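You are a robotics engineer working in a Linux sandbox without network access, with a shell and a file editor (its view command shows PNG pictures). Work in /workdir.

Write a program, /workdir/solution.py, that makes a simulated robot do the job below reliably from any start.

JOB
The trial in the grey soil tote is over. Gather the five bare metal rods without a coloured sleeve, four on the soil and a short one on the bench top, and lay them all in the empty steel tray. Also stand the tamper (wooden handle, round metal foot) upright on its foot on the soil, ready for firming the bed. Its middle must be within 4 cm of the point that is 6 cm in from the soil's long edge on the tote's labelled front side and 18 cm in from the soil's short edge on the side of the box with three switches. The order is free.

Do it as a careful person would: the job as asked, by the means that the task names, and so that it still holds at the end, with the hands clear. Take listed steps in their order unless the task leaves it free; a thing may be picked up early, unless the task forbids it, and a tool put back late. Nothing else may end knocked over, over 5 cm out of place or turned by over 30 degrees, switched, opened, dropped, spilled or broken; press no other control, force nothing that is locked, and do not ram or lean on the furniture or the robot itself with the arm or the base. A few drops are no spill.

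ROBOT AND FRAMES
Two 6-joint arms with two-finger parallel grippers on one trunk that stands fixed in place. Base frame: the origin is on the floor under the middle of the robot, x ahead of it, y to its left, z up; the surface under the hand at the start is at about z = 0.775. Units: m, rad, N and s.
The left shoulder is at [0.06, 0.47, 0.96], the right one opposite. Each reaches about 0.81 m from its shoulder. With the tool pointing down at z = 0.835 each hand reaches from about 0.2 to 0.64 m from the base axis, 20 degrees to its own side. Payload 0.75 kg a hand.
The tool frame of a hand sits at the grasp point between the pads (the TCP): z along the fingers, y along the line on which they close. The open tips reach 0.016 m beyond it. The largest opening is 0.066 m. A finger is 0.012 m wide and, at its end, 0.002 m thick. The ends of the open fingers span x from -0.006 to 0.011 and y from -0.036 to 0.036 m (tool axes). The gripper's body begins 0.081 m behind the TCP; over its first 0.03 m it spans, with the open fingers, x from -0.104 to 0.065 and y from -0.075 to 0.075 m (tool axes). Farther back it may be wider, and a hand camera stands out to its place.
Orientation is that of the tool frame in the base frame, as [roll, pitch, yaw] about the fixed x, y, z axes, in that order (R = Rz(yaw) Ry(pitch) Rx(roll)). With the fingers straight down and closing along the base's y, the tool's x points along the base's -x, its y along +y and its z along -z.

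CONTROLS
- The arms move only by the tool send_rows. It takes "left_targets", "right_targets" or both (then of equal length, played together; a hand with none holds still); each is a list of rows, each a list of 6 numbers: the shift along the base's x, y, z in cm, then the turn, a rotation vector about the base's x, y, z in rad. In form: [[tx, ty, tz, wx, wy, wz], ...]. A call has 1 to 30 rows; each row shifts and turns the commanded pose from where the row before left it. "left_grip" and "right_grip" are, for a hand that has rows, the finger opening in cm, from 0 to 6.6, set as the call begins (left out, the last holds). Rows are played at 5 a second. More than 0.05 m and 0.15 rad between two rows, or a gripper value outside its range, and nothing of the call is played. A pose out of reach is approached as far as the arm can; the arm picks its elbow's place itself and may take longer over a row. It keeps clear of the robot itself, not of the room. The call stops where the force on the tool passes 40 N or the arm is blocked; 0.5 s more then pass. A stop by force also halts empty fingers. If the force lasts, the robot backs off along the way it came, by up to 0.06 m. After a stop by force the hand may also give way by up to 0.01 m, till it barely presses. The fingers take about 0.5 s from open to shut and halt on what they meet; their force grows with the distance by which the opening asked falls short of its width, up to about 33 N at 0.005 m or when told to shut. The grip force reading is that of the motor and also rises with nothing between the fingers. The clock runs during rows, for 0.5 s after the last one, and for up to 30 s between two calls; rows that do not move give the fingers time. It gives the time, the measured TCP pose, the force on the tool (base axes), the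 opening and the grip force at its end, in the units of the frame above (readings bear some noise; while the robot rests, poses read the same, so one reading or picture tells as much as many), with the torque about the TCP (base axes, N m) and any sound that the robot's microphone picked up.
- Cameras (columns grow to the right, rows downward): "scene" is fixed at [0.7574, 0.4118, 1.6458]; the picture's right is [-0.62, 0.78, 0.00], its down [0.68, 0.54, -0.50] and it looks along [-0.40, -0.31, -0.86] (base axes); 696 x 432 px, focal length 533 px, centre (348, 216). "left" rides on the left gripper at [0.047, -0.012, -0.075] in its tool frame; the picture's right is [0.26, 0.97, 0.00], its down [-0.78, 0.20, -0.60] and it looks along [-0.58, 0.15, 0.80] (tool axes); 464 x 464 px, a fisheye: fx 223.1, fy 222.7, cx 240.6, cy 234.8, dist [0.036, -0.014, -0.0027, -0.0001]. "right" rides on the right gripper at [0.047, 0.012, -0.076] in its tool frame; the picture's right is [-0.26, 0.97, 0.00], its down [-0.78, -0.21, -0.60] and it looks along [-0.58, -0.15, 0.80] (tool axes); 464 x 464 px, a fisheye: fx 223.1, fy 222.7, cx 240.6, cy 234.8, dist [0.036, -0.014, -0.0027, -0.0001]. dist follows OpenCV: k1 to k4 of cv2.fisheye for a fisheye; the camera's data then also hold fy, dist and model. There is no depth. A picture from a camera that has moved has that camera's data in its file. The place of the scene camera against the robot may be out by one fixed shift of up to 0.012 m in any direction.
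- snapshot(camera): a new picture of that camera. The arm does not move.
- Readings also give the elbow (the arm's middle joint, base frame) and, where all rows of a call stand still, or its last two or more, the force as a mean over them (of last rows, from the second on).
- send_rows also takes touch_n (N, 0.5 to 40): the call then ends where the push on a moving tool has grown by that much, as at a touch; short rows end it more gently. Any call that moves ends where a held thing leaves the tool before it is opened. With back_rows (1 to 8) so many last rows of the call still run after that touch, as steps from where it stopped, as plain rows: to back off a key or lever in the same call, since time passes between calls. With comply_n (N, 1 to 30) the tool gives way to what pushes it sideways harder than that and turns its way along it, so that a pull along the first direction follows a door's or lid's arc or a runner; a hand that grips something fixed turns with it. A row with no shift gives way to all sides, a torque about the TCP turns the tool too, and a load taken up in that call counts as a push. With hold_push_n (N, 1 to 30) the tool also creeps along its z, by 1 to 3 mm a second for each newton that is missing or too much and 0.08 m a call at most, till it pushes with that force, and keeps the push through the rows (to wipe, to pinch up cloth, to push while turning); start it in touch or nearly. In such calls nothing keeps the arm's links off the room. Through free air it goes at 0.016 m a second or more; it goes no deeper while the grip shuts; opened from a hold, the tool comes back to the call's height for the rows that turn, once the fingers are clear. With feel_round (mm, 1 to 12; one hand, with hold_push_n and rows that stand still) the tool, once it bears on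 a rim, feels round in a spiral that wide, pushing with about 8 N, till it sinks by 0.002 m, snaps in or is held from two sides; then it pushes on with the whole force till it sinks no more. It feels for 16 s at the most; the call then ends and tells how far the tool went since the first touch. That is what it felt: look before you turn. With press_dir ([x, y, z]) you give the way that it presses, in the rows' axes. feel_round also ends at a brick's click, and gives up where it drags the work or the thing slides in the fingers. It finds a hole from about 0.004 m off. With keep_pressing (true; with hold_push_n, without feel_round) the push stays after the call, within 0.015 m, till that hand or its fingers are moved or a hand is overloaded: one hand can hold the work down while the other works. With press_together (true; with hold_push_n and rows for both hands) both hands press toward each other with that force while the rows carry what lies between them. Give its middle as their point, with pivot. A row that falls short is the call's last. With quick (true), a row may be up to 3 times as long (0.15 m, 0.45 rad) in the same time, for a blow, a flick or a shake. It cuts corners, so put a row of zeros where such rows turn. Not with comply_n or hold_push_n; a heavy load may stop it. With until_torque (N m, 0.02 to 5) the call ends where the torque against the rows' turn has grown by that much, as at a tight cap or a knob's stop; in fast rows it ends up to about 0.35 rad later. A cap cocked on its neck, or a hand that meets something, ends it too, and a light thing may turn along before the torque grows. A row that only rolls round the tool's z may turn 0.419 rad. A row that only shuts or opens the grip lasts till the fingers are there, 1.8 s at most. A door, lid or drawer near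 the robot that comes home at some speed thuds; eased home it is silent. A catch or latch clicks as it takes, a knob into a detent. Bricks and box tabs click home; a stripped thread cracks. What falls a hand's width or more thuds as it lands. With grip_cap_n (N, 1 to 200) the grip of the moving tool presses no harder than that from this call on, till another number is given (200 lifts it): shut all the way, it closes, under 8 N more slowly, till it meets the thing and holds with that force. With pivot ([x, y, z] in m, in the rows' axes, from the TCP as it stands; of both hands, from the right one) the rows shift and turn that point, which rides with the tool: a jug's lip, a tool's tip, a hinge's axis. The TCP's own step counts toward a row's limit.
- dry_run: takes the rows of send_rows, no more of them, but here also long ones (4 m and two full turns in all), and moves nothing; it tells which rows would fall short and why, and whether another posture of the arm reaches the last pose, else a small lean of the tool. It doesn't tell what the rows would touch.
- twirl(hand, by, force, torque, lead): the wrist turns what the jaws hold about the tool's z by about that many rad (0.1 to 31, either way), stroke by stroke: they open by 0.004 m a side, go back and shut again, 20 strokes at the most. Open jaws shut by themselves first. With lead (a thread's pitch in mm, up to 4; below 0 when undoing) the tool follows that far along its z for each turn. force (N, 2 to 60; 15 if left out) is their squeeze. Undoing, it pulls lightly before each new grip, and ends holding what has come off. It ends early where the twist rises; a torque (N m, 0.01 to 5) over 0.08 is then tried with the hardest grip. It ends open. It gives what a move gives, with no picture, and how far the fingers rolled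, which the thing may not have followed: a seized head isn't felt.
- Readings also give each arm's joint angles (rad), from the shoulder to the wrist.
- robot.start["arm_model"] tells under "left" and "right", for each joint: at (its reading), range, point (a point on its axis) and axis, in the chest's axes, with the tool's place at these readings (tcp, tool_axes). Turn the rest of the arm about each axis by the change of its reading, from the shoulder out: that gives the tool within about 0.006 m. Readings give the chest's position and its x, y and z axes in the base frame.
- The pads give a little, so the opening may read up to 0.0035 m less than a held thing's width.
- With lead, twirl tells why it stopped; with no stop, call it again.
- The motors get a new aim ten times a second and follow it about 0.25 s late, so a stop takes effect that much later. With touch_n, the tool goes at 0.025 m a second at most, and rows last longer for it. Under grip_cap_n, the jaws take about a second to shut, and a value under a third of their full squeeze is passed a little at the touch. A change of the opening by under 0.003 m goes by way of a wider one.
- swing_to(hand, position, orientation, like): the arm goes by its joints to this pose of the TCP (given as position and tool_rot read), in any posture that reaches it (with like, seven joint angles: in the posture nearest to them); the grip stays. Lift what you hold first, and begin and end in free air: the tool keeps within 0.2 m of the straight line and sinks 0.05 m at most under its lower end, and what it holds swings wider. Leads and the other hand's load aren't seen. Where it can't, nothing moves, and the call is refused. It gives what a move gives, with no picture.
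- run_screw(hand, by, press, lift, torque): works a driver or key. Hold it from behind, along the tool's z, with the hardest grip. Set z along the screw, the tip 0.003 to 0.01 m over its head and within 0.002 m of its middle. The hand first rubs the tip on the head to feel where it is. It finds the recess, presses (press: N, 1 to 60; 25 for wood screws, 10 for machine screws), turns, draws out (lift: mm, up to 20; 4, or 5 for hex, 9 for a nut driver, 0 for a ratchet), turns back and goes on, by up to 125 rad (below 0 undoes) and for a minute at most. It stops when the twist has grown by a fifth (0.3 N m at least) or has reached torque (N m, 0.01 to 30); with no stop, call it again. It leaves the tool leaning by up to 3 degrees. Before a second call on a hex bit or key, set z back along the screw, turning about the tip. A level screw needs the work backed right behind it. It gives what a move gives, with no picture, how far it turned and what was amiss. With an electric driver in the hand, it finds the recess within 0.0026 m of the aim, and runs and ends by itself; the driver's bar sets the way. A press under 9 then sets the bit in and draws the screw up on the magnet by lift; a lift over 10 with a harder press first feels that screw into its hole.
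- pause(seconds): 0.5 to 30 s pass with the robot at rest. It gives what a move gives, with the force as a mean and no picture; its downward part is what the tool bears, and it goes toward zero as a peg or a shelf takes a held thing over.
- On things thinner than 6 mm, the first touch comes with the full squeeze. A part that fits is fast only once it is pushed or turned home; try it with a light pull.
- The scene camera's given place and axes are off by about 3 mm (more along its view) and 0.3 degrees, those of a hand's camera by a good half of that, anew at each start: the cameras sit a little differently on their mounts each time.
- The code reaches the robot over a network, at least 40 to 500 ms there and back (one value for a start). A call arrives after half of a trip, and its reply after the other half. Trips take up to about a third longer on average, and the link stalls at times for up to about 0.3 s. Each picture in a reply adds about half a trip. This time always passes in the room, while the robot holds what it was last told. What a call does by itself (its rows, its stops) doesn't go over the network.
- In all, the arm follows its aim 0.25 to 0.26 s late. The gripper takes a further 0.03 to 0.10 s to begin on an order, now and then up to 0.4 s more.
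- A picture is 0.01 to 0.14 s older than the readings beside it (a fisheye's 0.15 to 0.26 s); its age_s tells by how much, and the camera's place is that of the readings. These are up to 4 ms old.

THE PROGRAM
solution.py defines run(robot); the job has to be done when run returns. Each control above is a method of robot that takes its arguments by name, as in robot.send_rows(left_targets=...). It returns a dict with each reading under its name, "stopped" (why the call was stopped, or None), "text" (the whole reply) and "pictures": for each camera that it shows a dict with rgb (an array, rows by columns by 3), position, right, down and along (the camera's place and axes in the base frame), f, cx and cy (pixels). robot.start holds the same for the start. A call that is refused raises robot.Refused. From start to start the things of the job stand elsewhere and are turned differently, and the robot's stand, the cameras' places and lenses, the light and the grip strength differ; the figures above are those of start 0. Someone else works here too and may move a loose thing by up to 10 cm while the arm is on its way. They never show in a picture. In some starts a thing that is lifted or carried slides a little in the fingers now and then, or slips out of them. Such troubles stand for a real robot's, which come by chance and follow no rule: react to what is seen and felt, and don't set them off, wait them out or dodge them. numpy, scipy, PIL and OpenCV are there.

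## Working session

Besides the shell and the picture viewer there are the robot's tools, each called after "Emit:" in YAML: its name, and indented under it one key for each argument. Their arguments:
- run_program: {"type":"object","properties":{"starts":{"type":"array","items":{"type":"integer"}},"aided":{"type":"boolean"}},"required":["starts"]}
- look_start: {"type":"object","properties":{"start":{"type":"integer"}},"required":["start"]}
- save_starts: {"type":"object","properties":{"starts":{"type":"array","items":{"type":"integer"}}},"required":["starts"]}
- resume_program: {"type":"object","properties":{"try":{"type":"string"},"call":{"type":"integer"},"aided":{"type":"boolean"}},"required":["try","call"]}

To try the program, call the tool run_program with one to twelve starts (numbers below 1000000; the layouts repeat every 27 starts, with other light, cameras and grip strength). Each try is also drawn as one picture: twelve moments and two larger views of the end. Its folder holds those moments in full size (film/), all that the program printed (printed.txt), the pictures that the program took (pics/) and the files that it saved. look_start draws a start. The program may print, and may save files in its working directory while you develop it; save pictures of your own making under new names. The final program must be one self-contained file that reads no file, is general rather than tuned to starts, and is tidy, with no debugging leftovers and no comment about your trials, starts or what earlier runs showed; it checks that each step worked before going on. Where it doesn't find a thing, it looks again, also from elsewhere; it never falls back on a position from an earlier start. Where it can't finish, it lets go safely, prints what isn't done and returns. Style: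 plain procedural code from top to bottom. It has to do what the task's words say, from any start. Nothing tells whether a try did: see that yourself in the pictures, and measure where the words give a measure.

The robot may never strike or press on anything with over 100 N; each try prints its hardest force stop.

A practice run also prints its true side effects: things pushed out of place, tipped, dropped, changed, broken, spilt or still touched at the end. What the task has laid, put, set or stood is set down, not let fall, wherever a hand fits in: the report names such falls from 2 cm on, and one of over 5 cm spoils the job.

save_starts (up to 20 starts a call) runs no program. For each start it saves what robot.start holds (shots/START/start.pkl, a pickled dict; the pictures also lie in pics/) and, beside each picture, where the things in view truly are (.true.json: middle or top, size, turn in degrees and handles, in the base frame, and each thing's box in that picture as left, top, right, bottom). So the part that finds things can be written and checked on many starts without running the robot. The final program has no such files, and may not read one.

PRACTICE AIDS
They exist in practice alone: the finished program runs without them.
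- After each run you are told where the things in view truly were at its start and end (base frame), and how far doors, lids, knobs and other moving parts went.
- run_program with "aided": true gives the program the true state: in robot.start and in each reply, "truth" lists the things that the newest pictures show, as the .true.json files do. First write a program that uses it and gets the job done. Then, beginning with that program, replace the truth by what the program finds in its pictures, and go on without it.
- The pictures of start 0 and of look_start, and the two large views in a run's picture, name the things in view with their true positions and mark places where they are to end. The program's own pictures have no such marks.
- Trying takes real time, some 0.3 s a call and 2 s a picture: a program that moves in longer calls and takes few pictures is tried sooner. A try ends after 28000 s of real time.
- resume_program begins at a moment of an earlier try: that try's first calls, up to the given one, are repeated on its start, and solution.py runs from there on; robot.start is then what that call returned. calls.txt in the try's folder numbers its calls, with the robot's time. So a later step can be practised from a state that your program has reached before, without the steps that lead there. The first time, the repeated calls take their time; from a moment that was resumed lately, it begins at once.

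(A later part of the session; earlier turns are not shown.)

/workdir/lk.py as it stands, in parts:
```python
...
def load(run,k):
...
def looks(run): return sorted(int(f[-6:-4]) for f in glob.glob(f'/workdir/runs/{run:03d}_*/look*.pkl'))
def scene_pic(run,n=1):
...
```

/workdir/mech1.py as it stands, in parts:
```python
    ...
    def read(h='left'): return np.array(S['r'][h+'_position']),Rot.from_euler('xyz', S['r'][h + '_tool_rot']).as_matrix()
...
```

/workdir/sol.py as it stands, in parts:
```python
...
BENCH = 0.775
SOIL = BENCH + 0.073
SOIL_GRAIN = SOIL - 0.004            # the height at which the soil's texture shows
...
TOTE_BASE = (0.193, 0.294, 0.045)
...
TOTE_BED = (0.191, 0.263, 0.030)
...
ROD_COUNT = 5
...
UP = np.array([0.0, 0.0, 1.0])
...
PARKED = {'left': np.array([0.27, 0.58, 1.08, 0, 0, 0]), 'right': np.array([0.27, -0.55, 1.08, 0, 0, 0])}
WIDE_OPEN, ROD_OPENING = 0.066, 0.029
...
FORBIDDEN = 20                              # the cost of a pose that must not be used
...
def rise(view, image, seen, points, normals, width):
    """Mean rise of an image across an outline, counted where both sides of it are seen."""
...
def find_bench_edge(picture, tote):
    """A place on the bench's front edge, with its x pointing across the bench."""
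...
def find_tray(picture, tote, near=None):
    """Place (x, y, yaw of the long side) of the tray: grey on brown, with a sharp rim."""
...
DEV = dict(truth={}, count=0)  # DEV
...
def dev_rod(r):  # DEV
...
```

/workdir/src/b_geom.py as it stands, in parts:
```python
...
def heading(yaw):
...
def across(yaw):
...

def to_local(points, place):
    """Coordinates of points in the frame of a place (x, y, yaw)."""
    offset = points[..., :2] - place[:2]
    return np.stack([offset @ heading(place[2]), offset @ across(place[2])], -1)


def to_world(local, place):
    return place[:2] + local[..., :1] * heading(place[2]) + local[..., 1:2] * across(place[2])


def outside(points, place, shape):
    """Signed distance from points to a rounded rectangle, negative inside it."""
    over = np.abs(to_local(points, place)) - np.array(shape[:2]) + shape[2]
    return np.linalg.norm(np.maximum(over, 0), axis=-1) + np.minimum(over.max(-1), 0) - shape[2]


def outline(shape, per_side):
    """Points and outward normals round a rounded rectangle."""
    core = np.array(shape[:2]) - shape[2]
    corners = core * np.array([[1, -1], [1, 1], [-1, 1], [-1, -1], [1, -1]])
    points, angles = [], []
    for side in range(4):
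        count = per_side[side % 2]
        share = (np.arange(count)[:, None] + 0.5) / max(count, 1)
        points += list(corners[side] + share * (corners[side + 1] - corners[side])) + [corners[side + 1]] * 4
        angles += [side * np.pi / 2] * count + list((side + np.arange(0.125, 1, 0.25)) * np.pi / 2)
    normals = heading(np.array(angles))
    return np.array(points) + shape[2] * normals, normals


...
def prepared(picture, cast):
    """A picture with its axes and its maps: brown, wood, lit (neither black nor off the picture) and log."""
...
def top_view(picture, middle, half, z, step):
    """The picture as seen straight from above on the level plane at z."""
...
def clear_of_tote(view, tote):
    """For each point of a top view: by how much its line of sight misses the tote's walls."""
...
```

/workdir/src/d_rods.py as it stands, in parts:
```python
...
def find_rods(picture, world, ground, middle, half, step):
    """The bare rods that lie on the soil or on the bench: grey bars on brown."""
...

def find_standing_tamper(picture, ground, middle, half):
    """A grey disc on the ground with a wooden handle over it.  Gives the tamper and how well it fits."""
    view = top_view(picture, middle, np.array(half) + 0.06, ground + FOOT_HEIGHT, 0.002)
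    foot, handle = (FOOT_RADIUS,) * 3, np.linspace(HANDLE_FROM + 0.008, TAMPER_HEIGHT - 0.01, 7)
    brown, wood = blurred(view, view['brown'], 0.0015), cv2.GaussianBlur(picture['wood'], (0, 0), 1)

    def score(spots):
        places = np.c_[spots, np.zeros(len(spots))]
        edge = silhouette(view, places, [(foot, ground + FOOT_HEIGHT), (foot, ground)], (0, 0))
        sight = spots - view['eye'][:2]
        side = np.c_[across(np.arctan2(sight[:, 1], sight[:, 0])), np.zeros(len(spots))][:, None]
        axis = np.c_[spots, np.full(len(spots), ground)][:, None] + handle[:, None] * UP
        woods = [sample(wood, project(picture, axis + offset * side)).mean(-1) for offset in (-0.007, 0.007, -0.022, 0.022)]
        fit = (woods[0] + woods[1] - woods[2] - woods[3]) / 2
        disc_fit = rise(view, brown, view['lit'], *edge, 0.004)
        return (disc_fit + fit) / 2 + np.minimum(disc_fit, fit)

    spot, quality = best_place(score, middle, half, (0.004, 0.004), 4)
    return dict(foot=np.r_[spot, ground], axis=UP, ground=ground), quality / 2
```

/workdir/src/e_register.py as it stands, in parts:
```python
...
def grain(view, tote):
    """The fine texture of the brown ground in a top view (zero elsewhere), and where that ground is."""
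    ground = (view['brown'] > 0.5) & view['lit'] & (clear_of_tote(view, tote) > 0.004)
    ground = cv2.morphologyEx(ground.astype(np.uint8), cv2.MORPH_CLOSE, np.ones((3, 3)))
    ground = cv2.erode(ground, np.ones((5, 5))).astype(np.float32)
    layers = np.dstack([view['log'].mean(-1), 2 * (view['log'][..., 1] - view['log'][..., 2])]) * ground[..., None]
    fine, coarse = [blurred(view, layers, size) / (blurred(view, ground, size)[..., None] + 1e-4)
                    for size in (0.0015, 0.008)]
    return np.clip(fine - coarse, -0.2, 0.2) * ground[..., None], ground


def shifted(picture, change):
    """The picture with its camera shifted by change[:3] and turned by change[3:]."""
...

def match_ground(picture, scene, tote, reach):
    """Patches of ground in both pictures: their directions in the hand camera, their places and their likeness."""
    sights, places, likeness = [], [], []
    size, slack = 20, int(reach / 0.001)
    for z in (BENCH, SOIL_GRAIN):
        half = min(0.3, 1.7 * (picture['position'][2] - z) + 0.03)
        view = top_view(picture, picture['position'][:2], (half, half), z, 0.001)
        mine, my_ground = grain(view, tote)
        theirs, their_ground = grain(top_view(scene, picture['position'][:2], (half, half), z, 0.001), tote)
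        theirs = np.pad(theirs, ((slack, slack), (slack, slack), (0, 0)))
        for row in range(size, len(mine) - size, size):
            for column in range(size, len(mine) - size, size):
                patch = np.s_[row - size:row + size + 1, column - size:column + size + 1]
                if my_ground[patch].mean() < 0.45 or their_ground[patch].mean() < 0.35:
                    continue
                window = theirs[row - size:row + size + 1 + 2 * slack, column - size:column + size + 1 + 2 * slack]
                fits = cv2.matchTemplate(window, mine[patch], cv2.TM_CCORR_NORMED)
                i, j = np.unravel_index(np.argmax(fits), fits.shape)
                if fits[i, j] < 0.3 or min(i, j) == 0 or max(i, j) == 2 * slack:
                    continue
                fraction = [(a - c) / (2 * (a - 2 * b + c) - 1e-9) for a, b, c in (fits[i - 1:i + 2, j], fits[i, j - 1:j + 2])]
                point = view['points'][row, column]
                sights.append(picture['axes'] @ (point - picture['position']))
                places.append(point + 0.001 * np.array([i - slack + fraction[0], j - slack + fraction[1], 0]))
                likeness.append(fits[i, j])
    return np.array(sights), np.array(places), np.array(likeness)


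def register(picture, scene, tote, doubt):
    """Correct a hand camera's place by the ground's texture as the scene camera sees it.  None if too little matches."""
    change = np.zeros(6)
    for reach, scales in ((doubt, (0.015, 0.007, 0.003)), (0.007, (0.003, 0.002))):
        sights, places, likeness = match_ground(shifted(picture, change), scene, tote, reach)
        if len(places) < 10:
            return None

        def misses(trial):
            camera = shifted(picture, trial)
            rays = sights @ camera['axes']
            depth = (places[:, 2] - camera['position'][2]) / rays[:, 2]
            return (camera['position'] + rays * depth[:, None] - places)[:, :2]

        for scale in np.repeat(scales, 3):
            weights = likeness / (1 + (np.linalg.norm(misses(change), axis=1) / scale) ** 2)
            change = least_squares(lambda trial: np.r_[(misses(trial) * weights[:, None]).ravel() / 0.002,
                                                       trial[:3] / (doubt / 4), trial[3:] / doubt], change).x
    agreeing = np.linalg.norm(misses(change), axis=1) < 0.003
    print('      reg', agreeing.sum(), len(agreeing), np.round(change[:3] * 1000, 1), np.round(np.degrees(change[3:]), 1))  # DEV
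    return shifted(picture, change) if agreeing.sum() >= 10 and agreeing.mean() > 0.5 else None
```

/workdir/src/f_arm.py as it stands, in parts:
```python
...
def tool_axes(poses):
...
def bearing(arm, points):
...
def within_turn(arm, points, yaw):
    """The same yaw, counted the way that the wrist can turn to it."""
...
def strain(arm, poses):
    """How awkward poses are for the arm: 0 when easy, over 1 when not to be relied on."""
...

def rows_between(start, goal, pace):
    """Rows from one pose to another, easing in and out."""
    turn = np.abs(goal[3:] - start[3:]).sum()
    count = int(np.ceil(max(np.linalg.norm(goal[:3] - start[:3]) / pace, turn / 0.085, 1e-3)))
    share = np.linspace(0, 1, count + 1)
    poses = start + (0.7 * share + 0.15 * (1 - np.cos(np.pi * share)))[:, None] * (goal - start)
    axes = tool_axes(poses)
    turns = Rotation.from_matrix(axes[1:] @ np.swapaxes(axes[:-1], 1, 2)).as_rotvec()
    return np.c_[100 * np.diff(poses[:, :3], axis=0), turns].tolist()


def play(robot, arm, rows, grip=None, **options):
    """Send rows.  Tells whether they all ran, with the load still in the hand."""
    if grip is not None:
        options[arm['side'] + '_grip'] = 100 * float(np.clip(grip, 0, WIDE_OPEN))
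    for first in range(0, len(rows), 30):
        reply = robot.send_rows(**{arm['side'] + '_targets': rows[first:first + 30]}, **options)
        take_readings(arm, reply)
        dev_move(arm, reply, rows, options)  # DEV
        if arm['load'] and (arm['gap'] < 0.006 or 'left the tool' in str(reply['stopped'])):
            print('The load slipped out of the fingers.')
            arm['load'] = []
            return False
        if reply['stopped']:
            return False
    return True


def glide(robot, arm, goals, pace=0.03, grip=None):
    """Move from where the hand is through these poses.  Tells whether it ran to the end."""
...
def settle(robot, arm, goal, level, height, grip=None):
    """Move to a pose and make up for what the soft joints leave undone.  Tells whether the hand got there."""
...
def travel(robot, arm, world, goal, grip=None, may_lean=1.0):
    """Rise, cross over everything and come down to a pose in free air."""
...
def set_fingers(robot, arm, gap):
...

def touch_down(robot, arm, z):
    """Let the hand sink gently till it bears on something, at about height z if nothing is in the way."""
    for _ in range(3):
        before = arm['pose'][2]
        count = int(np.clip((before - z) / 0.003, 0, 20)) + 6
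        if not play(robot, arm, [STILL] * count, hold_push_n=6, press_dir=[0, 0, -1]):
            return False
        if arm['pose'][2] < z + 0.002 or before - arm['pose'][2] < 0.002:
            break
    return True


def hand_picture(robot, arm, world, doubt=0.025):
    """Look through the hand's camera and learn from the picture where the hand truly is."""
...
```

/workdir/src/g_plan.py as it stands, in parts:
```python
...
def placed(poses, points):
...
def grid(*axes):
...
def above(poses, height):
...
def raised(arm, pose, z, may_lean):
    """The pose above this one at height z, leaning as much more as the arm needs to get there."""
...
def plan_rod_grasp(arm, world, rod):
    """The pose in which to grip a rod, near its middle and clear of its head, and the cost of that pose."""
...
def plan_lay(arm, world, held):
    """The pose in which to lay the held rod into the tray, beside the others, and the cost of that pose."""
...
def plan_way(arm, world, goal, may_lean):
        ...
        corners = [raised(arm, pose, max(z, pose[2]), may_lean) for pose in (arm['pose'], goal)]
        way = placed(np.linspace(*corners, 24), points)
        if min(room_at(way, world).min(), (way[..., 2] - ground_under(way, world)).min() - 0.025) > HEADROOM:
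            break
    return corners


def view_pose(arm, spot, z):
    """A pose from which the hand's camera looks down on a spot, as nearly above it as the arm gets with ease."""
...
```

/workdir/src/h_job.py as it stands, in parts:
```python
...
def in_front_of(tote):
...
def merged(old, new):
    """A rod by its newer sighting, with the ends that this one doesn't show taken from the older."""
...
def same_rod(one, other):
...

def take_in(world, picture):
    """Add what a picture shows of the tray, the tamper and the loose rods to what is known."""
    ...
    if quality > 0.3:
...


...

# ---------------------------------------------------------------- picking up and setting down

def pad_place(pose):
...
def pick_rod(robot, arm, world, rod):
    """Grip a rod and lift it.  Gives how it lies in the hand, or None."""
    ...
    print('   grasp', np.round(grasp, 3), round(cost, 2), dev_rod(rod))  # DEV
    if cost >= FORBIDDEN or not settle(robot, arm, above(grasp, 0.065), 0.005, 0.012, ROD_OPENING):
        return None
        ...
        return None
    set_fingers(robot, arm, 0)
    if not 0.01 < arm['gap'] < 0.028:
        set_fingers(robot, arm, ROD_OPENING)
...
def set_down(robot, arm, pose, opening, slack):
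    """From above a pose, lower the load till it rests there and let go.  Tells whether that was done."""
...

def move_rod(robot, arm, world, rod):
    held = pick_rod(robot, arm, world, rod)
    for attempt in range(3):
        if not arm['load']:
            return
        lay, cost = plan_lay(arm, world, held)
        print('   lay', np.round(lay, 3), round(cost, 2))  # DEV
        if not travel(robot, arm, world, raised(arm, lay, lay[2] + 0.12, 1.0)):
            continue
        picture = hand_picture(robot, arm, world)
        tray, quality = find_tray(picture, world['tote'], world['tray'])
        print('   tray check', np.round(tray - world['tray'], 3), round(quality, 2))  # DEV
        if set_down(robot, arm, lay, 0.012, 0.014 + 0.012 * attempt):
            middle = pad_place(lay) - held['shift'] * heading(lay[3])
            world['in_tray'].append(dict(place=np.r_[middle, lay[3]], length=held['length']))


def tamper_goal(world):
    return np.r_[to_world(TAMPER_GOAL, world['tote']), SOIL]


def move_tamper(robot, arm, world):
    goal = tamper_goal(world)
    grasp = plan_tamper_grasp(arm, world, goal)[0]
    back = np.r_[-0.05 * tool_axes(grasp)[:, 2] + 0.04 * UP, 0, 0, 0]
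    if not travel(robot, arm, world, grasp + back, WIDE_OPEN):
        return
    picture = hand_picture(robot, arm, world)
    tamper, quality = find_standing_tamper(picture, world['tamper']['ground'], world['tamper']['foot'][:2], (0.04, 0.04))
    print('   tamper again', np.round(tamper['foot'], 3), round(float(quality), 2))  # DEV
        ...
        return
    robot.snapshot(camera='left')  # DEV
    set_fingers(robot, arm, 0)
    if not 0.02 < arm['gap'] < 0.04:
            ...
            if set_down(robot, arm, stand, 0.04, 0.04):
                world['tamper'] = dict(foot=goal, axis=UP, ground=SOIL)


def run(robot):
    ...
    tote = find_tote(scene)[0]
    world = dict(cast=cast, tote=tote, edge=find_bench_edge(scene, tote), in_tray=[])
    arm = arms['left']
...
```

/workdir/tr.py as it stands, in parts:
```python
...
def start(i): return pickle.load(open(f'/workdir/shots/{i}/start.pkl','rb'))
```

View /workdir/v/a.png

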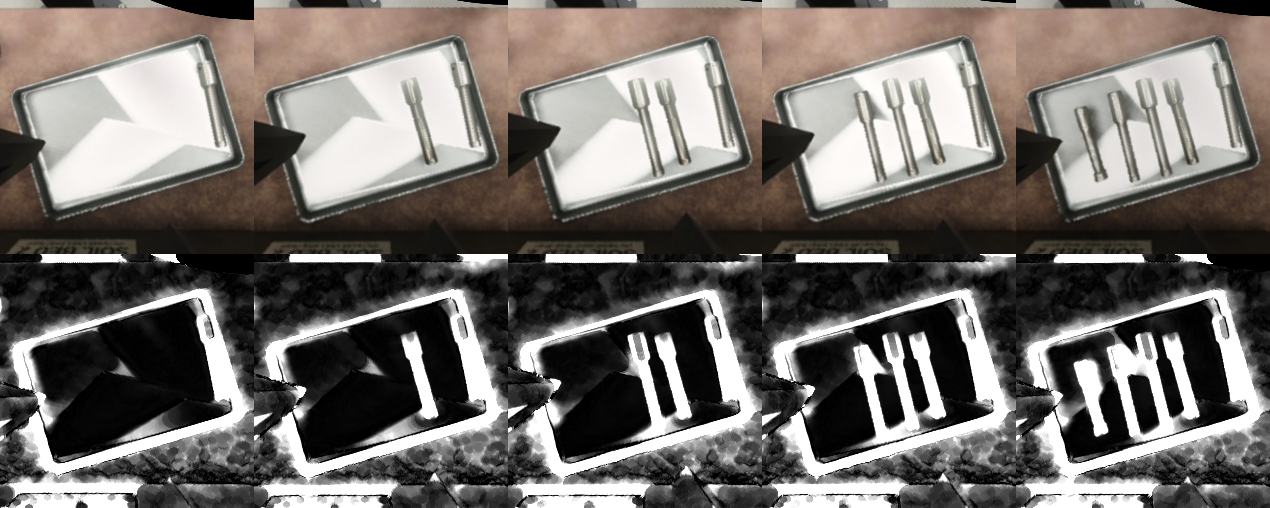

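```bash
cd /workdir && python3 - <<'EOF'
def sub(p,a,b):
    s=open(p).read(); assert a in s,(p,a); open(p,'w').write(s.replace(a,b))
def cut(p,a,b,new):
    s=open(p).read(); i=s.index(a); j=s.index(b,i) if b else len(s); open(p,'w').write(s[:i]+new+s[j:])
cut('src/b_geom.py','def to_local','def to_world','''def to_local(points, place):
    """Coordinates of points in the frame of a place (x, y, yaw)."""
    x, y = points[..., 0] - place[0], points[..., 1] - place[1]
    return np.stack([x * np.cos(place[2]) + y * np.sin(place[2]), y * np.cos(place[2]) - x * np.sin(place[2])], -1)


''')
cut('src/b_geom.py','    over = np.abs(to_local','def outline','''    local = np.abs(to_local(points, place))
    x, y = local[..., 0] - shape[0] + shape[2], local[..., 1] - shape[1] + shape[2]
    return np.sqrt(np.maximum(x, 0) ** 2 + np.maximum(y, 0) ** 2) + np.minimum(np.maximum(x, y), 0) - shape[2]


''')
cut('src/e_register.py','def match_ground','def register','''def match_ground(picture, scene, tote, reach):
    """Patches of ground in both pictures: their directions in the hand camera, their places and their likeness."""
    sights, places, likeness = [], [], []
    step, size = 0.0015, 14
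    slack = int(np.ceil(reach / step))
    for z in (BENCH, SOIL_GRAIN):
        half = min(0.3, 1.7 * (picture['position'][2] - z) + 0.03)
        view = top_view(picture, picture['position'][:2], (half, half), z, step)
        mine, my_ground = grain(view, tote)
        theirs, their_ground = grain(top_view(scene, picture['position'][:2], (half, half), z, step), tote)
        theirs = np.pad(theirs, ((slack, slack), (slack, slack), (0, 0)))
        for row in range(size, len(mine) - size, size):
            for column in range(size, len(mine) - size, size):
                patch = np.s_[row - size:row + size + 1, column - size:column + size + 1]
                if my_ground[patch].mean() < 0.45 or their_ground[patch].mean() < 0.35:
                    continue
                window = theirs[row - size:row + size + 1 + 2 * slack, column - size:column + size + 1 + 2 * slack]
                fits = cv2.matchTemplate(window, mine[patch], cv2.TM_CCORR_NORMED)
                i, j = np.unravel_index(np.argmax(fits), fits.shape)
                if fits[i, j] < 0.3 or min(i, j) == 0 or max(i, j) == 2 * slack:
                    continue
                fraction = [(a - c) / (2 * (a - 2 * b + c) - 1e-9) for a, b, c in (fits[i - 1:i + 2, j], fits[i, j - 1:j + 2])]
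                point = view['points'][row, column]
                sights.append(picture['axes'] @ (point - picture['position']))
                places.append(point + step * np.array([i - slack + fraction[0], j - slack + fraction[1], 0]))
                likeness.append(fits[i, j])
    return np.array(sights), np.array(places), np.array(likeness)


''')
sub('src/e_register.py',"ground = cv2.erode(ground, np.ones((5, 5)))","ground = cv2.erode(ground, np.ones((3, 3)))")
cut('src/f_arm.py','def rows_between','def play','''def between(start, goal, shares):
    """Poses on the way from one pose to another.  The hand's lean changes evenly in the room, whatever its yaw does."""
    poses = start + shares[:, None] * (goal - start)
    ends = tool_axes(np.array([start, goal]))[..., 2]
    pointing = ends[0] + shares[:, None] * (ends[1] - ends[0])
    poses[:, 4] = np.arctan2((pointing[:, :2] * across(poses[:, 3])).sum(-1), -pointing[:, 2])
    poses[:, 5] = np.arcsin((pointing[:, :2] * heading(poses[:, 3])).sum(-1) / np.linalg.norm(pointing, axis=-1))
    return poses


def rows_between(start, goal, pace):
    """Rows from one pose to another, easing in and out."""
    count = max(int(np.ceil(np.linalg.norm(goal[:3] - start[:3]) / pace)), 1)
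    while True:
        share = np.linspace(0, 1, count + 1)
        poses = between(start, goal, 0.7 * share + 0.15 * (1 - np.cos(np.pi * share)))
        axes = tool_axes(poses)
        turns = Rotation.from_matrix(axes[1:] @ np.swapaxes(axes[:-1], 1, 2)).as_rotvec()
        if np.linalg.norm(turns, axis=1).max() < min(0.145, 5 * pace):
            return np.c_[100 * np.diff(poses[:, :3], axis=0), turns].tolist()
        count += 1


''')
sub('src/f_arm.py','def touch_down','''def sink(robot, arm, goal):
    """Go down to a pose without pressing hard on whatever may be in the way.  Tells whether the hand got there."""
    for _ in range(3):
        if not glide(robot, arm, [goal], 0.01) or arm['pose'][2] < goal[2] + 0.003:
            break
    return arm['pose'][2] < goal[2] + 0.008


def touch_down''')
sub('src/g_plan.py',"placed(np.linspace(*corners, 24), points)","placed(between(*corners, np.linspace(0, 1, 24)), points)")
cut('src/g_plan.py','def view_pose',None,'''def view_pose(arm, spot, long_side):
    """A pose from which the hand's camera looks down on a spot, as nearly from above it as the arm gets with ease."""
    yaw, back, z = grid(arm['pose'][3] + np.linspace(-np.pi, np.pi, 25), np.linspace(0, 0.4, 21), [1.0, 1.03])
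    spots = spot[:2] + 0.04 * heading(yaw) - back[:, None] * heading(bearing(arm, spot))
    poses = np.c_[spots, z, within_turn(arm, spots, yaw), 0 * z, 0 * z - 0.1]
    costs = (4 * strain(arm, poses) ** 2 + (back / 0.06) ** 2 + 5 * (1.03 - z)
             + 0.15 * np.abs(poses[:, 3] - arm['pose'][3]) + 0.5 * np.cos(yaw - long_side) ** 2)
    return poses[np.argmin(costs)]
''')
sub('src/d_rods.py','''def find_standing_tamper(picture, ground, middle, half):''','''def find_standing_tamper(picture, tote, ground, middle, half):''')
sub('src/d_rods.py','''        disc_fit = rise(view, brown, view['lit'], *edge, 0.004)
        return (disc_fit + fit) / 2 + np.minimum(disc_fit, fit)
''','''        disc_fit = rise(view, brown, seen, *edge, 0.004)
        free = -outside(spots, tote, TOTE_BED) if ground == SOIL else outside(spots, tote, TOTE_BASE)
        return ((disc_fit + fit) / 2 + np.minimum(disc_fit, fit)) * (free > 0.02)
''')
sub('src/d_rods.py','''
    def score(spots):
        places = np.c_[spots''','''    seen = view['lit'] & (clear_of_tote(view, tote) > 0)

    def score(spots):
        places = np.c_[spots''')
cut('src/h_job.py','def take_in','# ---------------------------------------------------------------- picking','''def see_tray(world, picture):
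    """Bring the tray's place up to date.  Tells whether the picture shows it."""
    quality = 0
    if world['tray'] is not None:
        tray, quality = find_tray(picture, world['tote'], world['tray'])
    if quality < 0.4:
        tray, quality = find_tray(picture, world['tote'])
    print('   tray', np.round(tray, 3), round(quality, 2))  # DEV
    if quality > 0.3:
        world['tray'] = tray
    return quality > 0.3


def take_in(world, picture, grounds):
    """Add what a picture shows of the tamper and the loose rods to what is known."""
    tote = world['tote']
    areas = {SOIL: (tote[:2], (0.2, 0.29)), BENCH: (in_front_of(tote), (0.22, 0.44))}
    tampers = [find_standing_tamper(picture, tote, ground, *areas[ground]) for ground in grounds]
    print('   tamper', [(np.round(t['foot'], 3), round(float(q), 2)) for t, q in tampers])  # DEV
    tamper, quality = max(tampers, key=lambda found: found[1])
    if quality > 0.45:
        world['tamper'] = tamper
    for ground in grounds:
        for rod in find_rods(picture, world, ground, *areas[ground], 0.0015):
            print('   rod', dev_rod(rod))  # DEV
            known = [other for other in world['loose'] if same_rod(rod, other)]
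            world['loose'] = [other for other in world['loose'] if not same_rod(rod, other)]
            world['loose'].append(merged(known[0], rod) if known else rod)


def park(robot, arm, world):
    if np.linalg.norm(arm['pose'][:3] - PARKED[arm['side']][:3]) > 0.05:
        travel(robot, arm, world, PARKED[arm['side']], WIDE_OPEN)


def look_at(robot, arm, world, spot, long_side):
    travel(robot, arm, world, view_pose(arm, spot, long_side), None if arm['load'] else WIDE_OPEN)
    return hand_picture(robot, arm, world)


def look_at_tray(robot, arm, world):
    picture = look_at(robot, arm, world, world['tray'], world['tray'][2])
    see_tray(world, picture)
    take_in(world, picture, [BENCH])


def survey(robot, arms, world):
    for arm in arms.values():
        park(robot, arm, world)
    world.update(scene=prepared(robot.snapshot(camera='scene')['pictures']['scene'], world['cast']), loose=[], tamper=None)
    see_tray(world, world['scene'])
    take_in(world, world['scene'], [SOIL, BENCH])
    look_at_tray(robot, arms['left'], world)


''')
cut('src/h_job.py',"    if cost >= FORBIDDEN or not settle","    set_fingers(robot, arm, 0)\n    if not 0.01",'''    if cost >= FORBIDDEN or not settle(robot, arm, above(grasp, 0.045), 0.006, 0.012, ROD_OPENING):
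        return None
    if not settle(robot, arm, above(grasp, 0.024), 0.0018, 0.007):
        return None
    arrived = sink(robot, arm, above(grasp, -0.003))
    print('   down', np.round(1000 * (arm['pose'] - grasp), 1), np.round(1000 * to_local(pad_place(arm['pose']), rod['place']), 1))  # DEV
    if not arrived:
        return None
''')
cut('src/h_job.py','def move_rod','def tamper_goal','''def move_rod(robot, arm, world, rod):
    world['loose'] = [other for other in world['loose'] if other is not rod]
    held = pick_rod(robot, arm, world, rod)
    for attempt in range(3):
        if not arm['load']:
            return False
        lay, cost = plan_lay(arm, world, held)
        print('   lay', np.round(lay, 3), round(cost, 2))  # DEV
        if not travel(robot, arm, world, raised(arm, lay, lay[2] + 0.13, 1.0)):
            continue
        picture = hand_picture(robot, arm, world)
        tray, quality = find_tray(picture, world['tote'], world['tray'])
        print('   tray check', np.round(tray - world['tray'], 3), round(quality, 2))  # DEV
        if quality < 0.3 or np.linalg.norm(tray[:2] - world['tray'][:2]) > 0.01:
            see_tray(world, look_at(robot, arm, world, world['tray'], world['tray'][2]))
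            lay, cost = plan_lay(arm, world, held)
            if not travel(robot, arm, world, above(lay, 0.08)):
                continue
        if set_down(robot, arm, lay, 0.022, 0.014 + 0.012 * attempt):
            middle = pad_place(lay) - held['shift'] * heading(lay[3])
            world['in_tray'].append(dict(place=np.r_[middle, lay[3]], length=held['length']))
            look_at_tray(robot, arm, world)
            return True
    return False


''')
sub('src/h_job.py',"find_standing_tamper(picture, world['tamper']['ground']","find_standing_tamper(picture, world['tote'], world['tamper']['ground']")
sub('src/h_job.py',"    robot.snapshot(camera='left')  # DEV\n","")
sub('src/h_job.py',"                world['tamper'] = dict(foot=goal, axis=UP, ground=SOIL)\n","                world['tamper'] = dict(foot=goal, axis=UP, ground=SOIL)\n                return True\n")
cut('src/h_job.py',"    world = dict(cast=cast",None,'''    world = dict(cast=cast, tote=tote, edge=find_bench_edge(scene, tote), in_tray=[], tray=None)
    arm = arms['left']
    worked = False
    for _ in range(12):
        if not worked:
            survey(robot, arms, world)
        rods = sorted(world['loose'], key=lambda rod: -rod['strength'])[:ROD_COUNT - len(world['in_tray'])]
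        rods = [(plan_rod_grasp(arm, world, rod)[1], rod) for rod in rods]
        rods = [rod for cost, rod in sorted(rods, key=lambda pair: pair[0]) if cost < FORBIDDEN]
        on_soil = [rod for rod in rods if rod['ground'] == SOIL]
        if on_soil:
            worked = move_rod(robot, arm, world, max(on_soil, key=lambda rod: rod['place'][1]))
        elif world['tamper'] is not None and np.linalg.norm(world['tamper']['foot'] - tamper_goal(world)) > 0.025:
            worked = move_tamper(robot, arm, world)
        elif rods:
            worked = move_rod(robot, arm, world, rods[0])
        elif worked:
            worked = False
        else:
            break
    park(robot, arm, world)
''')
sub('src/h_job.py',"        if not arm['load']:\n            return\n        if travel","        if not arm['load']:\n            return False\n        if travel")
EOF
./build.sh && cat > t2.py <<'EOF'
from lk import *
s=scene_pic(9)
for k in looks(9):
    d=load(9,k); w=d['world']; p=d['picture']
    t=time.process_time()
    print(k,end=' '); r=register(shifted(p,np.array([.003,-.003,.002,.01,-.01,.005])),s,w['tote'],0.025)
    if r is not None: print('     err',(r['position']-p['position'])*1000,'%.2fs'%(time.process_time()-t))
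    else: print('none')
a=np.array([.45,.2,1.03,-.5,0,-.1]); b=np.array([.66,.2,.96,-3.1,.1,-.7])
print(between(a,b,np.array([0,.5,1]))); print(len(rows_between(a,b,.035)), len(rows_between(a,a,.035)))
EOF
python3 t2.py | paste - - | cut -c1-160
```

```text
1       reg 99 104 [-3.1  2.7 -2. ] [-0.5  0.6 -0.3]	     err [-0.128 -0.339 -0.023] 0.92s
2       reg 67 90 [-2.5  1.9 -1. ] [-0.5  0.8 -0. ]	     err [ 0.465 -1.088  0.995] 0.87s
3       reg 22 27 [-2.9  0.6 -1.6] [-0.1  0.4  0.2]	     err [ 0.103 -2.382  0.367] 0.66s
4       reg 43 43 [-2.7  1.8 -1.7] [-0.5  0.7 -0.2]	     err [ 0.347 -1.173  0.26 ] 0.67s
5       reg 97 99 [-2.5  2.9 -1.7] [-0.6  0.7 -0.3]	     err [ 0.523 -0.051  0.284] 0.91s
6       reg 115 135 [-1.5  3.6 -1.6] [-0.7  1.  -0.3]	     err [1.498 0.604 0.412] 0.93s
7       reg 88 101 [-2.6  2.2 -1.3] [-0.4  0.8 -0.2]	     err [ 0.423 -0.752  0.672] 0.85s
8       reg 97 105 [-1.9  2.5 -2. ] [-0.5  0.7 -0.3]	     err [ 1.066 -0.532 -0.015] 0.74s
9       reg 108 131 [-1.6  3.5 -1.8] [-0.6  0.9 -0.3]	     err [1.367 0.541 0.234] 0.74s
10       reg 92 107 [-3.1  2.2 -1.6] [-0.4  0.6 -0.2]	     err [-0.141 -0.831  0.353] 0.66s
11       reg 36 36 [-1.6  2.5 -2.1] [-0.5  0.7 -0.1]	     err [ 1.433 -0.495 -0.138] 0.59s
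12       reg 99 108 [-1.6  1.1 -2.5] [-0.3  0.8 -0.3]	     err [ 1.373 -1.89  -0.474] 0.67s
13       reg 89 116 [-1.5  2.9 -1.4] [-0.5  1.  -0.3]	     err [ 1.492 -0.101  0.564] 0.83s
14       reg 69 90 [-2.6  1.6 -2.1] [-0.4  0.6 -0.1]	     err [ 0.378 -1.365 -0.12 ] 0.76s
15       reg 25 25 [-1.4  2.  -1.3] [-0.5  0.7  0. ]	     err [ 1.565 -0.996  0.729] 0.57s
16       reg 92 104 [-0.9  0.4 -2.8] [-0.2  1.  -0.3]	     err [ 2.094 -2.601 -0.81 ] 0.75s
17       reg 97 108 [-2.2  2.7 -2.1] [-0.5  0.7 -0.3]	     err [ 0.807 -0.265 -0.126] 0.72s
18       reg 52 68 [-2.8  1.3 -2.6] [-0.2  0.5 -0.3]	     err [ 0.209 -1.705 -0.623] 0.63s
19       reg 99 102 [-1.4  2.  -2.3] [-0.4  0.8 -0.3]	     err [ 1.595 -0.996 -0.323] 0.68s
20       reg 94 108 [-2.   2.7 -2.1] [-0.5  0.8 -0.3]	     err [ 0.954 -0.342 -0.095] 0.71s
21       reg 54 67 [-2.8  1.3 -2.1] [-0.2  0.5 -0.2]	     err [ 0.189 -1.674 -0.122] 0.61s
22       reg 15 17 [-2.  -0.3 -1.7] [-0.2  0.7 -0.1]	     err [ 1.039 -3.264  0.303] 0.57s
23       reg 98 113 [-2.4  1.3 -1.8] [-0.4  0.7 -0.3]	     err [ 0.594 -1.721  0.235] 0.67s
24       reg 75 89 [-4.1  2.3 -1.5] [-0.4  0.5 -0.2]	     err [-1.067 -0.686  0.454] 0.65s
25       reg 74 94 [-4.2  1.4 -1.8] [-0.4  0.5  0. ]	     err [-1.242 -1.615  0.218] 0.63s
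26       reg 96 101 [-3.1  2.3 -2.2] [-0.5  0.6 -0.3]	     err [-0.087 -0.703 -0.16 ] 0.72s
27       reg 85 90 [-3.6  2.3 -1.4] [-0.3  0.4 -0.2]	     err [-0.594 -0.694  0.589] 0.49s
28       reg 61 67 [-3.6  2.6 -1.8] [-0.4  0.3 -0.2]	     err [-0.603 -0.415  0.178] 0.28s
29 none	30       reg 95 101 [-3.8  2.8 -2. ] [-0.5  0.4 -0.3]
     err [-0.808 -0.153 -0.035] 0.62s	[[ 0.45   0.2    1.03  -0.5    0.    -0.1  ]
 [ 0.555  0.2    0.995 -1.8    0.301 -0.068]	 [ 0.66   0.2    0.96  -3.1    0.1   -0.7  ]]
22 1	
```

```bash
cd /workdir; ls; wc -l src/*; cat build.sh; cat src/a_head.py src/b_geom.py
```

```text
build.sh
exp
geo.py
kin.py
lk.py
mech1.py
montage.py
o1
o2
pics
reg0.py
runs
shots
sol.py
solution.py
src
start0
t1.py
t2.py
t_plan.py
t_scene.py
t_shape.py
t_shape2.py
tau.py
tr.py
truecam.py
v
   48 src/a_head.py
  148 src/b_geom.py
   88 src/c_find.py
  129 src/d_rods.py
   72 src/e_register.py
  173 src/f_arm.py
  189 src/g_plan.py
  241 src/h_job.py
   25 src/x_dev.py
 1113 total
#!/bin/bash
cd /workdir && cat src/[a-z]_*.py > ${1:-sol.py}
"""Gather the bare rods into the steel tray and stand the tamper on the soil."""
import cv2
import numpy as np
from scipy.optimize import least_squares
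from scipy.spatial.transform import Rotation

# Sizes of the things (m).  A rounded rectangle is (half length, half width, corner radius).
BENCH = 0.775
SOIL = BENCH + 0.073
SOIL_GRAIN = SOIL - 0.004            # the height at which the soil's texture shows
RIM = BENCH + 0.122
TOTE_RIM = (0.200, 0.300, 0.045)     # the tote's x runs from its labelled front to its back
TOTE_BASE = (0.193, 0.294, 0.045)
TOTE_MOUTH = (0.192, 0.270, 0.030)
TOTE_BED = (0.191, 0.263, 0.030)
SOIL_EDGES = (0.195, 0.295)
TAMPER_GOAL = np.array([0.06 - SOIL_EDGES[0], SOIL_EDGES[1] - 0.18])     # in the tote's frame
TRAY_FLOOR = BENCH + 0.003
TRAY_TOP = BENCH + 0.025
TRAY_RIM = (0.150, 0.100, 0.020)
TRAY_BASE = (0.146, 0.096, 0.018)
ROD_COUNT = 5
ROD_AXIS = 0.010                     # a lying rod's axis above what it lies on
SHAFT = 0.0085
FOOT_RADIUS, FOOT_HEIGHT = 0.035, 0.012
HANDLE_RADIUS, HANDLE_FROM, TAMPER_HEIGHT = 0.015, 0.048, 0.135
UP = np.array([0.0, 0.0, 1.0])

# The robot.  A pose is (x, y, z, yaw, roll, pitch) of the TCP: with all angles zero the fingers point down and close
# along y; pitch tips them toward the heading yaw and roll leans them about that heading.
SHOULDER = {'left': np.array([0.06, 0.47, 0.96]), 'right': np.array([0.06, -0.47, 0.96])}
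UPPER_ARM, FOREARM, HAND_LENGTH = 0.306, 0.300, 0.200
EASY_REACH, FULL_REACH = 0.570, 0.598       # shoulder to wrist
PARKED = {'left': np.array([0.27, 0.58, 1.08, 0, 0, 0]), 'right': np.array([0.27, -0.55, 1.08, 0, 0, 0])}
WIDE_OPEN, ROD_OPENING = 0.066, 0.029
PAD = np.array([0.005, 0.0, 0.007])         # where a rod's axis lies between the pads, in tool axes
HANDLE_PAD = np.array([0.003, 0.0, -0.004])  # and where the tamper's handle does
HANDLE_GRIP = 0.100                         # the height at which the handle is gripped
HEADROOM = 0.04
STILL = [0.0] * 6
FORBIDDEN = 20                              # the cost of a pose that must not be used

# The hand's outlines (x, z) in tool axes: a finger, then the body's parts, each with its half width in y.
FINGER = ((-0.004, 0.016), (0.011, 0.016), (0.028, -0.045), (0.02, -0.081), (-0.02, -0.081), (-0.026, -0.045))
HAND_PARTS = ((((0.055, -0.069), (0.065, -0.083), (0.049, -0.095), (0.039, -0.081)), 0.024),
              (((-0.022, -0.081), (0.022, -0.081), (0.022, -0.111), (-0.022, -0.111)), 0.075),
              (((-0.06, -0.103), (-0.1, -0.086), (-0.11, -0.11), (-0.07, -0.13), (-0.02, -0.125)), 0.024),
              (((-0.028, -0.111), (0.028, -0.111), (0.035, -0.23), (-0.035, -0.23)), 0.04))


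# ---------------------------------------------------------------- geometry

def heading(yaw):
    return np.stack([np.cos(yaw), np.sin(yaw)], -1)


def across(yaw):
    return np.stack([-np.sin(yaw), np.cos(yaw)], -1)


def wrap(angle, period=2 * np.pi):
    return (angle + period / 2) % period - period / 2


def to_local(points, place):
    """Coordinates of points in the frame of a place (x, y, yaw)."""
    x, y = points[..., 0] - place[0], points[..., 1] - place[1]
    return np.stack([x * np.cos(place[2]) + y * np.sin(place[2]), y * np.cos(place[2]) - x * np.sin(place[2])], -1)


def to_world(local, place):
    return place[:2] + local[..., :1] * heading(place[2]) + local[..., 1:2] * across(place[2])


def outside(points, place, shape):
    """Signed distance from points to a rounded rectangle, negative inside it."""
    local = np.abs(to_local(points, place))
    x, y = local[..., 0] - shape[0] + shape[2], local[..., 1] - shape[1] + shape[2]
    return np.sqrt(np.maximum(x, 0) ** 2 + np.maximum(y, 0) ** 2) + np.minimum(np.maximum(x, y), 0) - shape[2]


def outline(shape, per_side):
    """Points and outward normals round a rounded rectangle."""
    core = np.array(shape[:2]) - shape[2]
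    corners = core * np.array([[1, -1], [1, 1], [-1, 1], [-1, -1], [1, -1]])
    points, angles = [], []
    for side in range(4):
        count = per_side[side % 2]
        share = (np.arange(count)[:, None] + 0.5) / max(count, 1)
        points += list(corners[side] + share * (corners[side + 1] - corners[side])) + [corners[side + 1]] * 4
        angles += [side * np.pi / 2] * count + list((side + np.arange(0.125, 1, 0.25)) * np.pi / 2)
    normals = heading(np.array(angles))
    return np.array(points) + shape[2] * normals, normals


def best_place(score, start, spans, steps, rounds):
    """Grid search for the highest score, narrowed round by round.  Gives the place and its score."""
    best, spans, steps = np.array(start, float), np.array(spans, float), np.array(steps, float)
    for _ in range(rounds):
        axes = [mid + step * np.arange(-round(span / step), round(span / step) + 1)
                for mid, span, step in zip(best, spans, steps)]
        places = np.stack(np.meshgrid(*axes, indexing='ij'), -1).reshape(-1, len(best))
        scores = np.concatenate([score(places[k:k + 4000]) for k in range(0, len(places), 4000)])
        best = places[np.argmax(scores)]
        spans, steps = np.minimum(spans, 1.5 * steps), steps / 2
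    return best, scores.max()


# ---------------------------------------------------------------- pictures

def project(picture, points):
    """Pixels at which a picture shows these points."""
    local = (points - picture['position']) @ picture['axes'].T
    radius = np.hypot(local[..., 0], local[..., 1]) + 1e-9
    if picture.get('model') == 'fisheye':
        angle = np.arctan2(radius, local[..., 2])
        scale = angle * np.polyval(np.r_[picture['dist'][::-1], 1], angle ** 2) / radius
    else:
        scale = 1 / np.maximum(local[..., 2], 1e-3)
    focal = np.array([picture['f'], picture.get('fy', picture['f'])])
    return (np.array([picture['cx'], picture['cy']]) + focal * local[..., :2] * scale[..., None]).astype(np.float32)


def sample(image, pixels):
    flat = pixels.reshape(-1, 2).astype(np.float32)
    padded = np.pad(flat, ((0, -len(flat) % 1000), (0, 0))).reshape(-1, 1000, 2)
    values = cv2.remap(image, padded, None, cv2.INTER_LINEAR)
    return values.reshape((-1,) + image.shape[2:])[:len(flat)].reshape(pixels.shape[:-1] + image.shape[2:])


def colour_cast(picture):
    """The redness that grey things and brown things (bench, soil) have in this camera."""
    rgb = cv2.GaussianBlur(picture['rgb'].astype(np.float32), (0, 0), 0.8)
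    lit = rgb[(rgb[..., 1] > 45) & (rgb[..., 1] < 220)]
    red = np.clip((lit[:, 0] - lit[:, 1]) / (lit[:, 0] + lit[:, 1] + 10), -0.12, 0.2)
    grey, brown = np.percentile(red, [5, 95])
    for _ in range(10):
        split = (grey + brown) / 2
        grey, brown = np.median(red[red < split]), np.median(red[red >= split])
    yellow = (lit[:, 1] - lit[:, 2]) / (lit[:, 1] + lit[:, 2] + 10)
    return grey, brown, np.median(yellow[red >= split])


def prepared(picture, cast):
    """A picture with its axes and its maps: brown, wood, lit (neither black nor off the picture) and log."""
    rgb = cv2.GaussianBlur(picture['rgb'].astype(np.float32), (0, 0), 0.7)
    red = (rgb[..., 0] - rgb[..., 1]) / (rgb[..., 0] + rgb[..., 1] + 10)
    yellow = (rgb[..., 1] - rgb[..., 2]) / (rgb[..., 1] + rgb[..., 2] + 10)
    brown = np.clip((red - cast[0]) / (cast[1] - cast[0]), 0, 1)
    wood = np.clip((yellow - cast[2] - 0.07) / 0.07, 0, 1) * np.clip(2 * brown - 0.6, 0, 1)
    return dict(picture, position=np.array(picture['position'], float),
                axes=np.array([picture['right'], picture['down'], picture['along']], float),
                brown=brown.astype(np.float32), wood=wood.astype(np.float32),
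                lit=(rgb.max(-1) > 8).astype(np.float32), log=np.log(picture['rgb'].astype(np.float32) + 12))


def behind_fingers(picture, points):
    """Which of these points a hand camera's own fingers hide."""
    eye, gap = picture['eye_in_hand'], picture['gap']
    sight = (points - picture['position']) @ picture['hand_axes']
    reach = (0.011 - eye[0]) / np.minimum(sight[..., 0], -1e-6)
    beside, depth = np.abs(eye[1] + reach * sight[..., 1]) - gap / 2, eye[2] + reach * sight[..., 2]
    outer = np.maximum(0.022 - 0.62 * beside, -0.018)
    return (depth < np.minimum(outer, 0.036 + 3 * beside)) & (beside > -0.018) | (depth < -0.07)


def top_view(picture, middle, half, z, step):
    """The picture as seen straight from above on the level plane at z."""
    xs, ys = [mid + np.arange(-span, span + step / 2, step) for mid, span in zip(middle, half)]
    points = np.stack(np.meshgrid(xs, ys, [z], indexing='ij'), -1)[:, :, 0]
    pixels = project(picture, points)
    view = {name: sample(picture[name], pixels) for name in ('brown', 'wood', 'lit', 'log')}
    view['lit'] = view['lit'] > 0.99
    if 'hand_axes' in picture:
        sight = picture['position'] - points
        view['lit'] &= ~behind_fingers(picture, points) & (sight[..., 2] > 0.35 * np.linalg.norm(sight, axis=-1))
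        view['lit'] &= np.linalg.norm(pixels - [picture['cx'], picture['cy']], axis=-1) < 1.05 * picture['f']
    return dict(view, points=points, origin=points[0, 0, :2], step=step, z=z, eye=picture['position'])


def at(view, image, points):
    return sample(image, ((points[..., :2] - view['origin']) / view['step'])[..., ::-1])


def slide(points, eye, z_from, z_to):
    """Where the lines of sight through points at one height pass another height."""
    return eye[:2] + (points[..., :2] - eye[:2]) * (eye[2] - z_to) / (eye[2] - z_from)


def clear_of_tote(view, tote):
    """For each point of a top view: by how much its line of sight misses the tote's walls."""
    def distance(z, shape):
        return outside(slide(view['points'], view['eye'], view['z'], z), tote, shape)
    if view['z'] > SOIL - 0.02:
        return -np.maximum(distance(RIM, TOTE_MOUTH), distance(SOIL, TOTE_BED))
    return np.minimum.reduce([distance(z, TOTE_RIM) for z in np.linspace(max(view['z'], BENCH), RIM, 4)])
```

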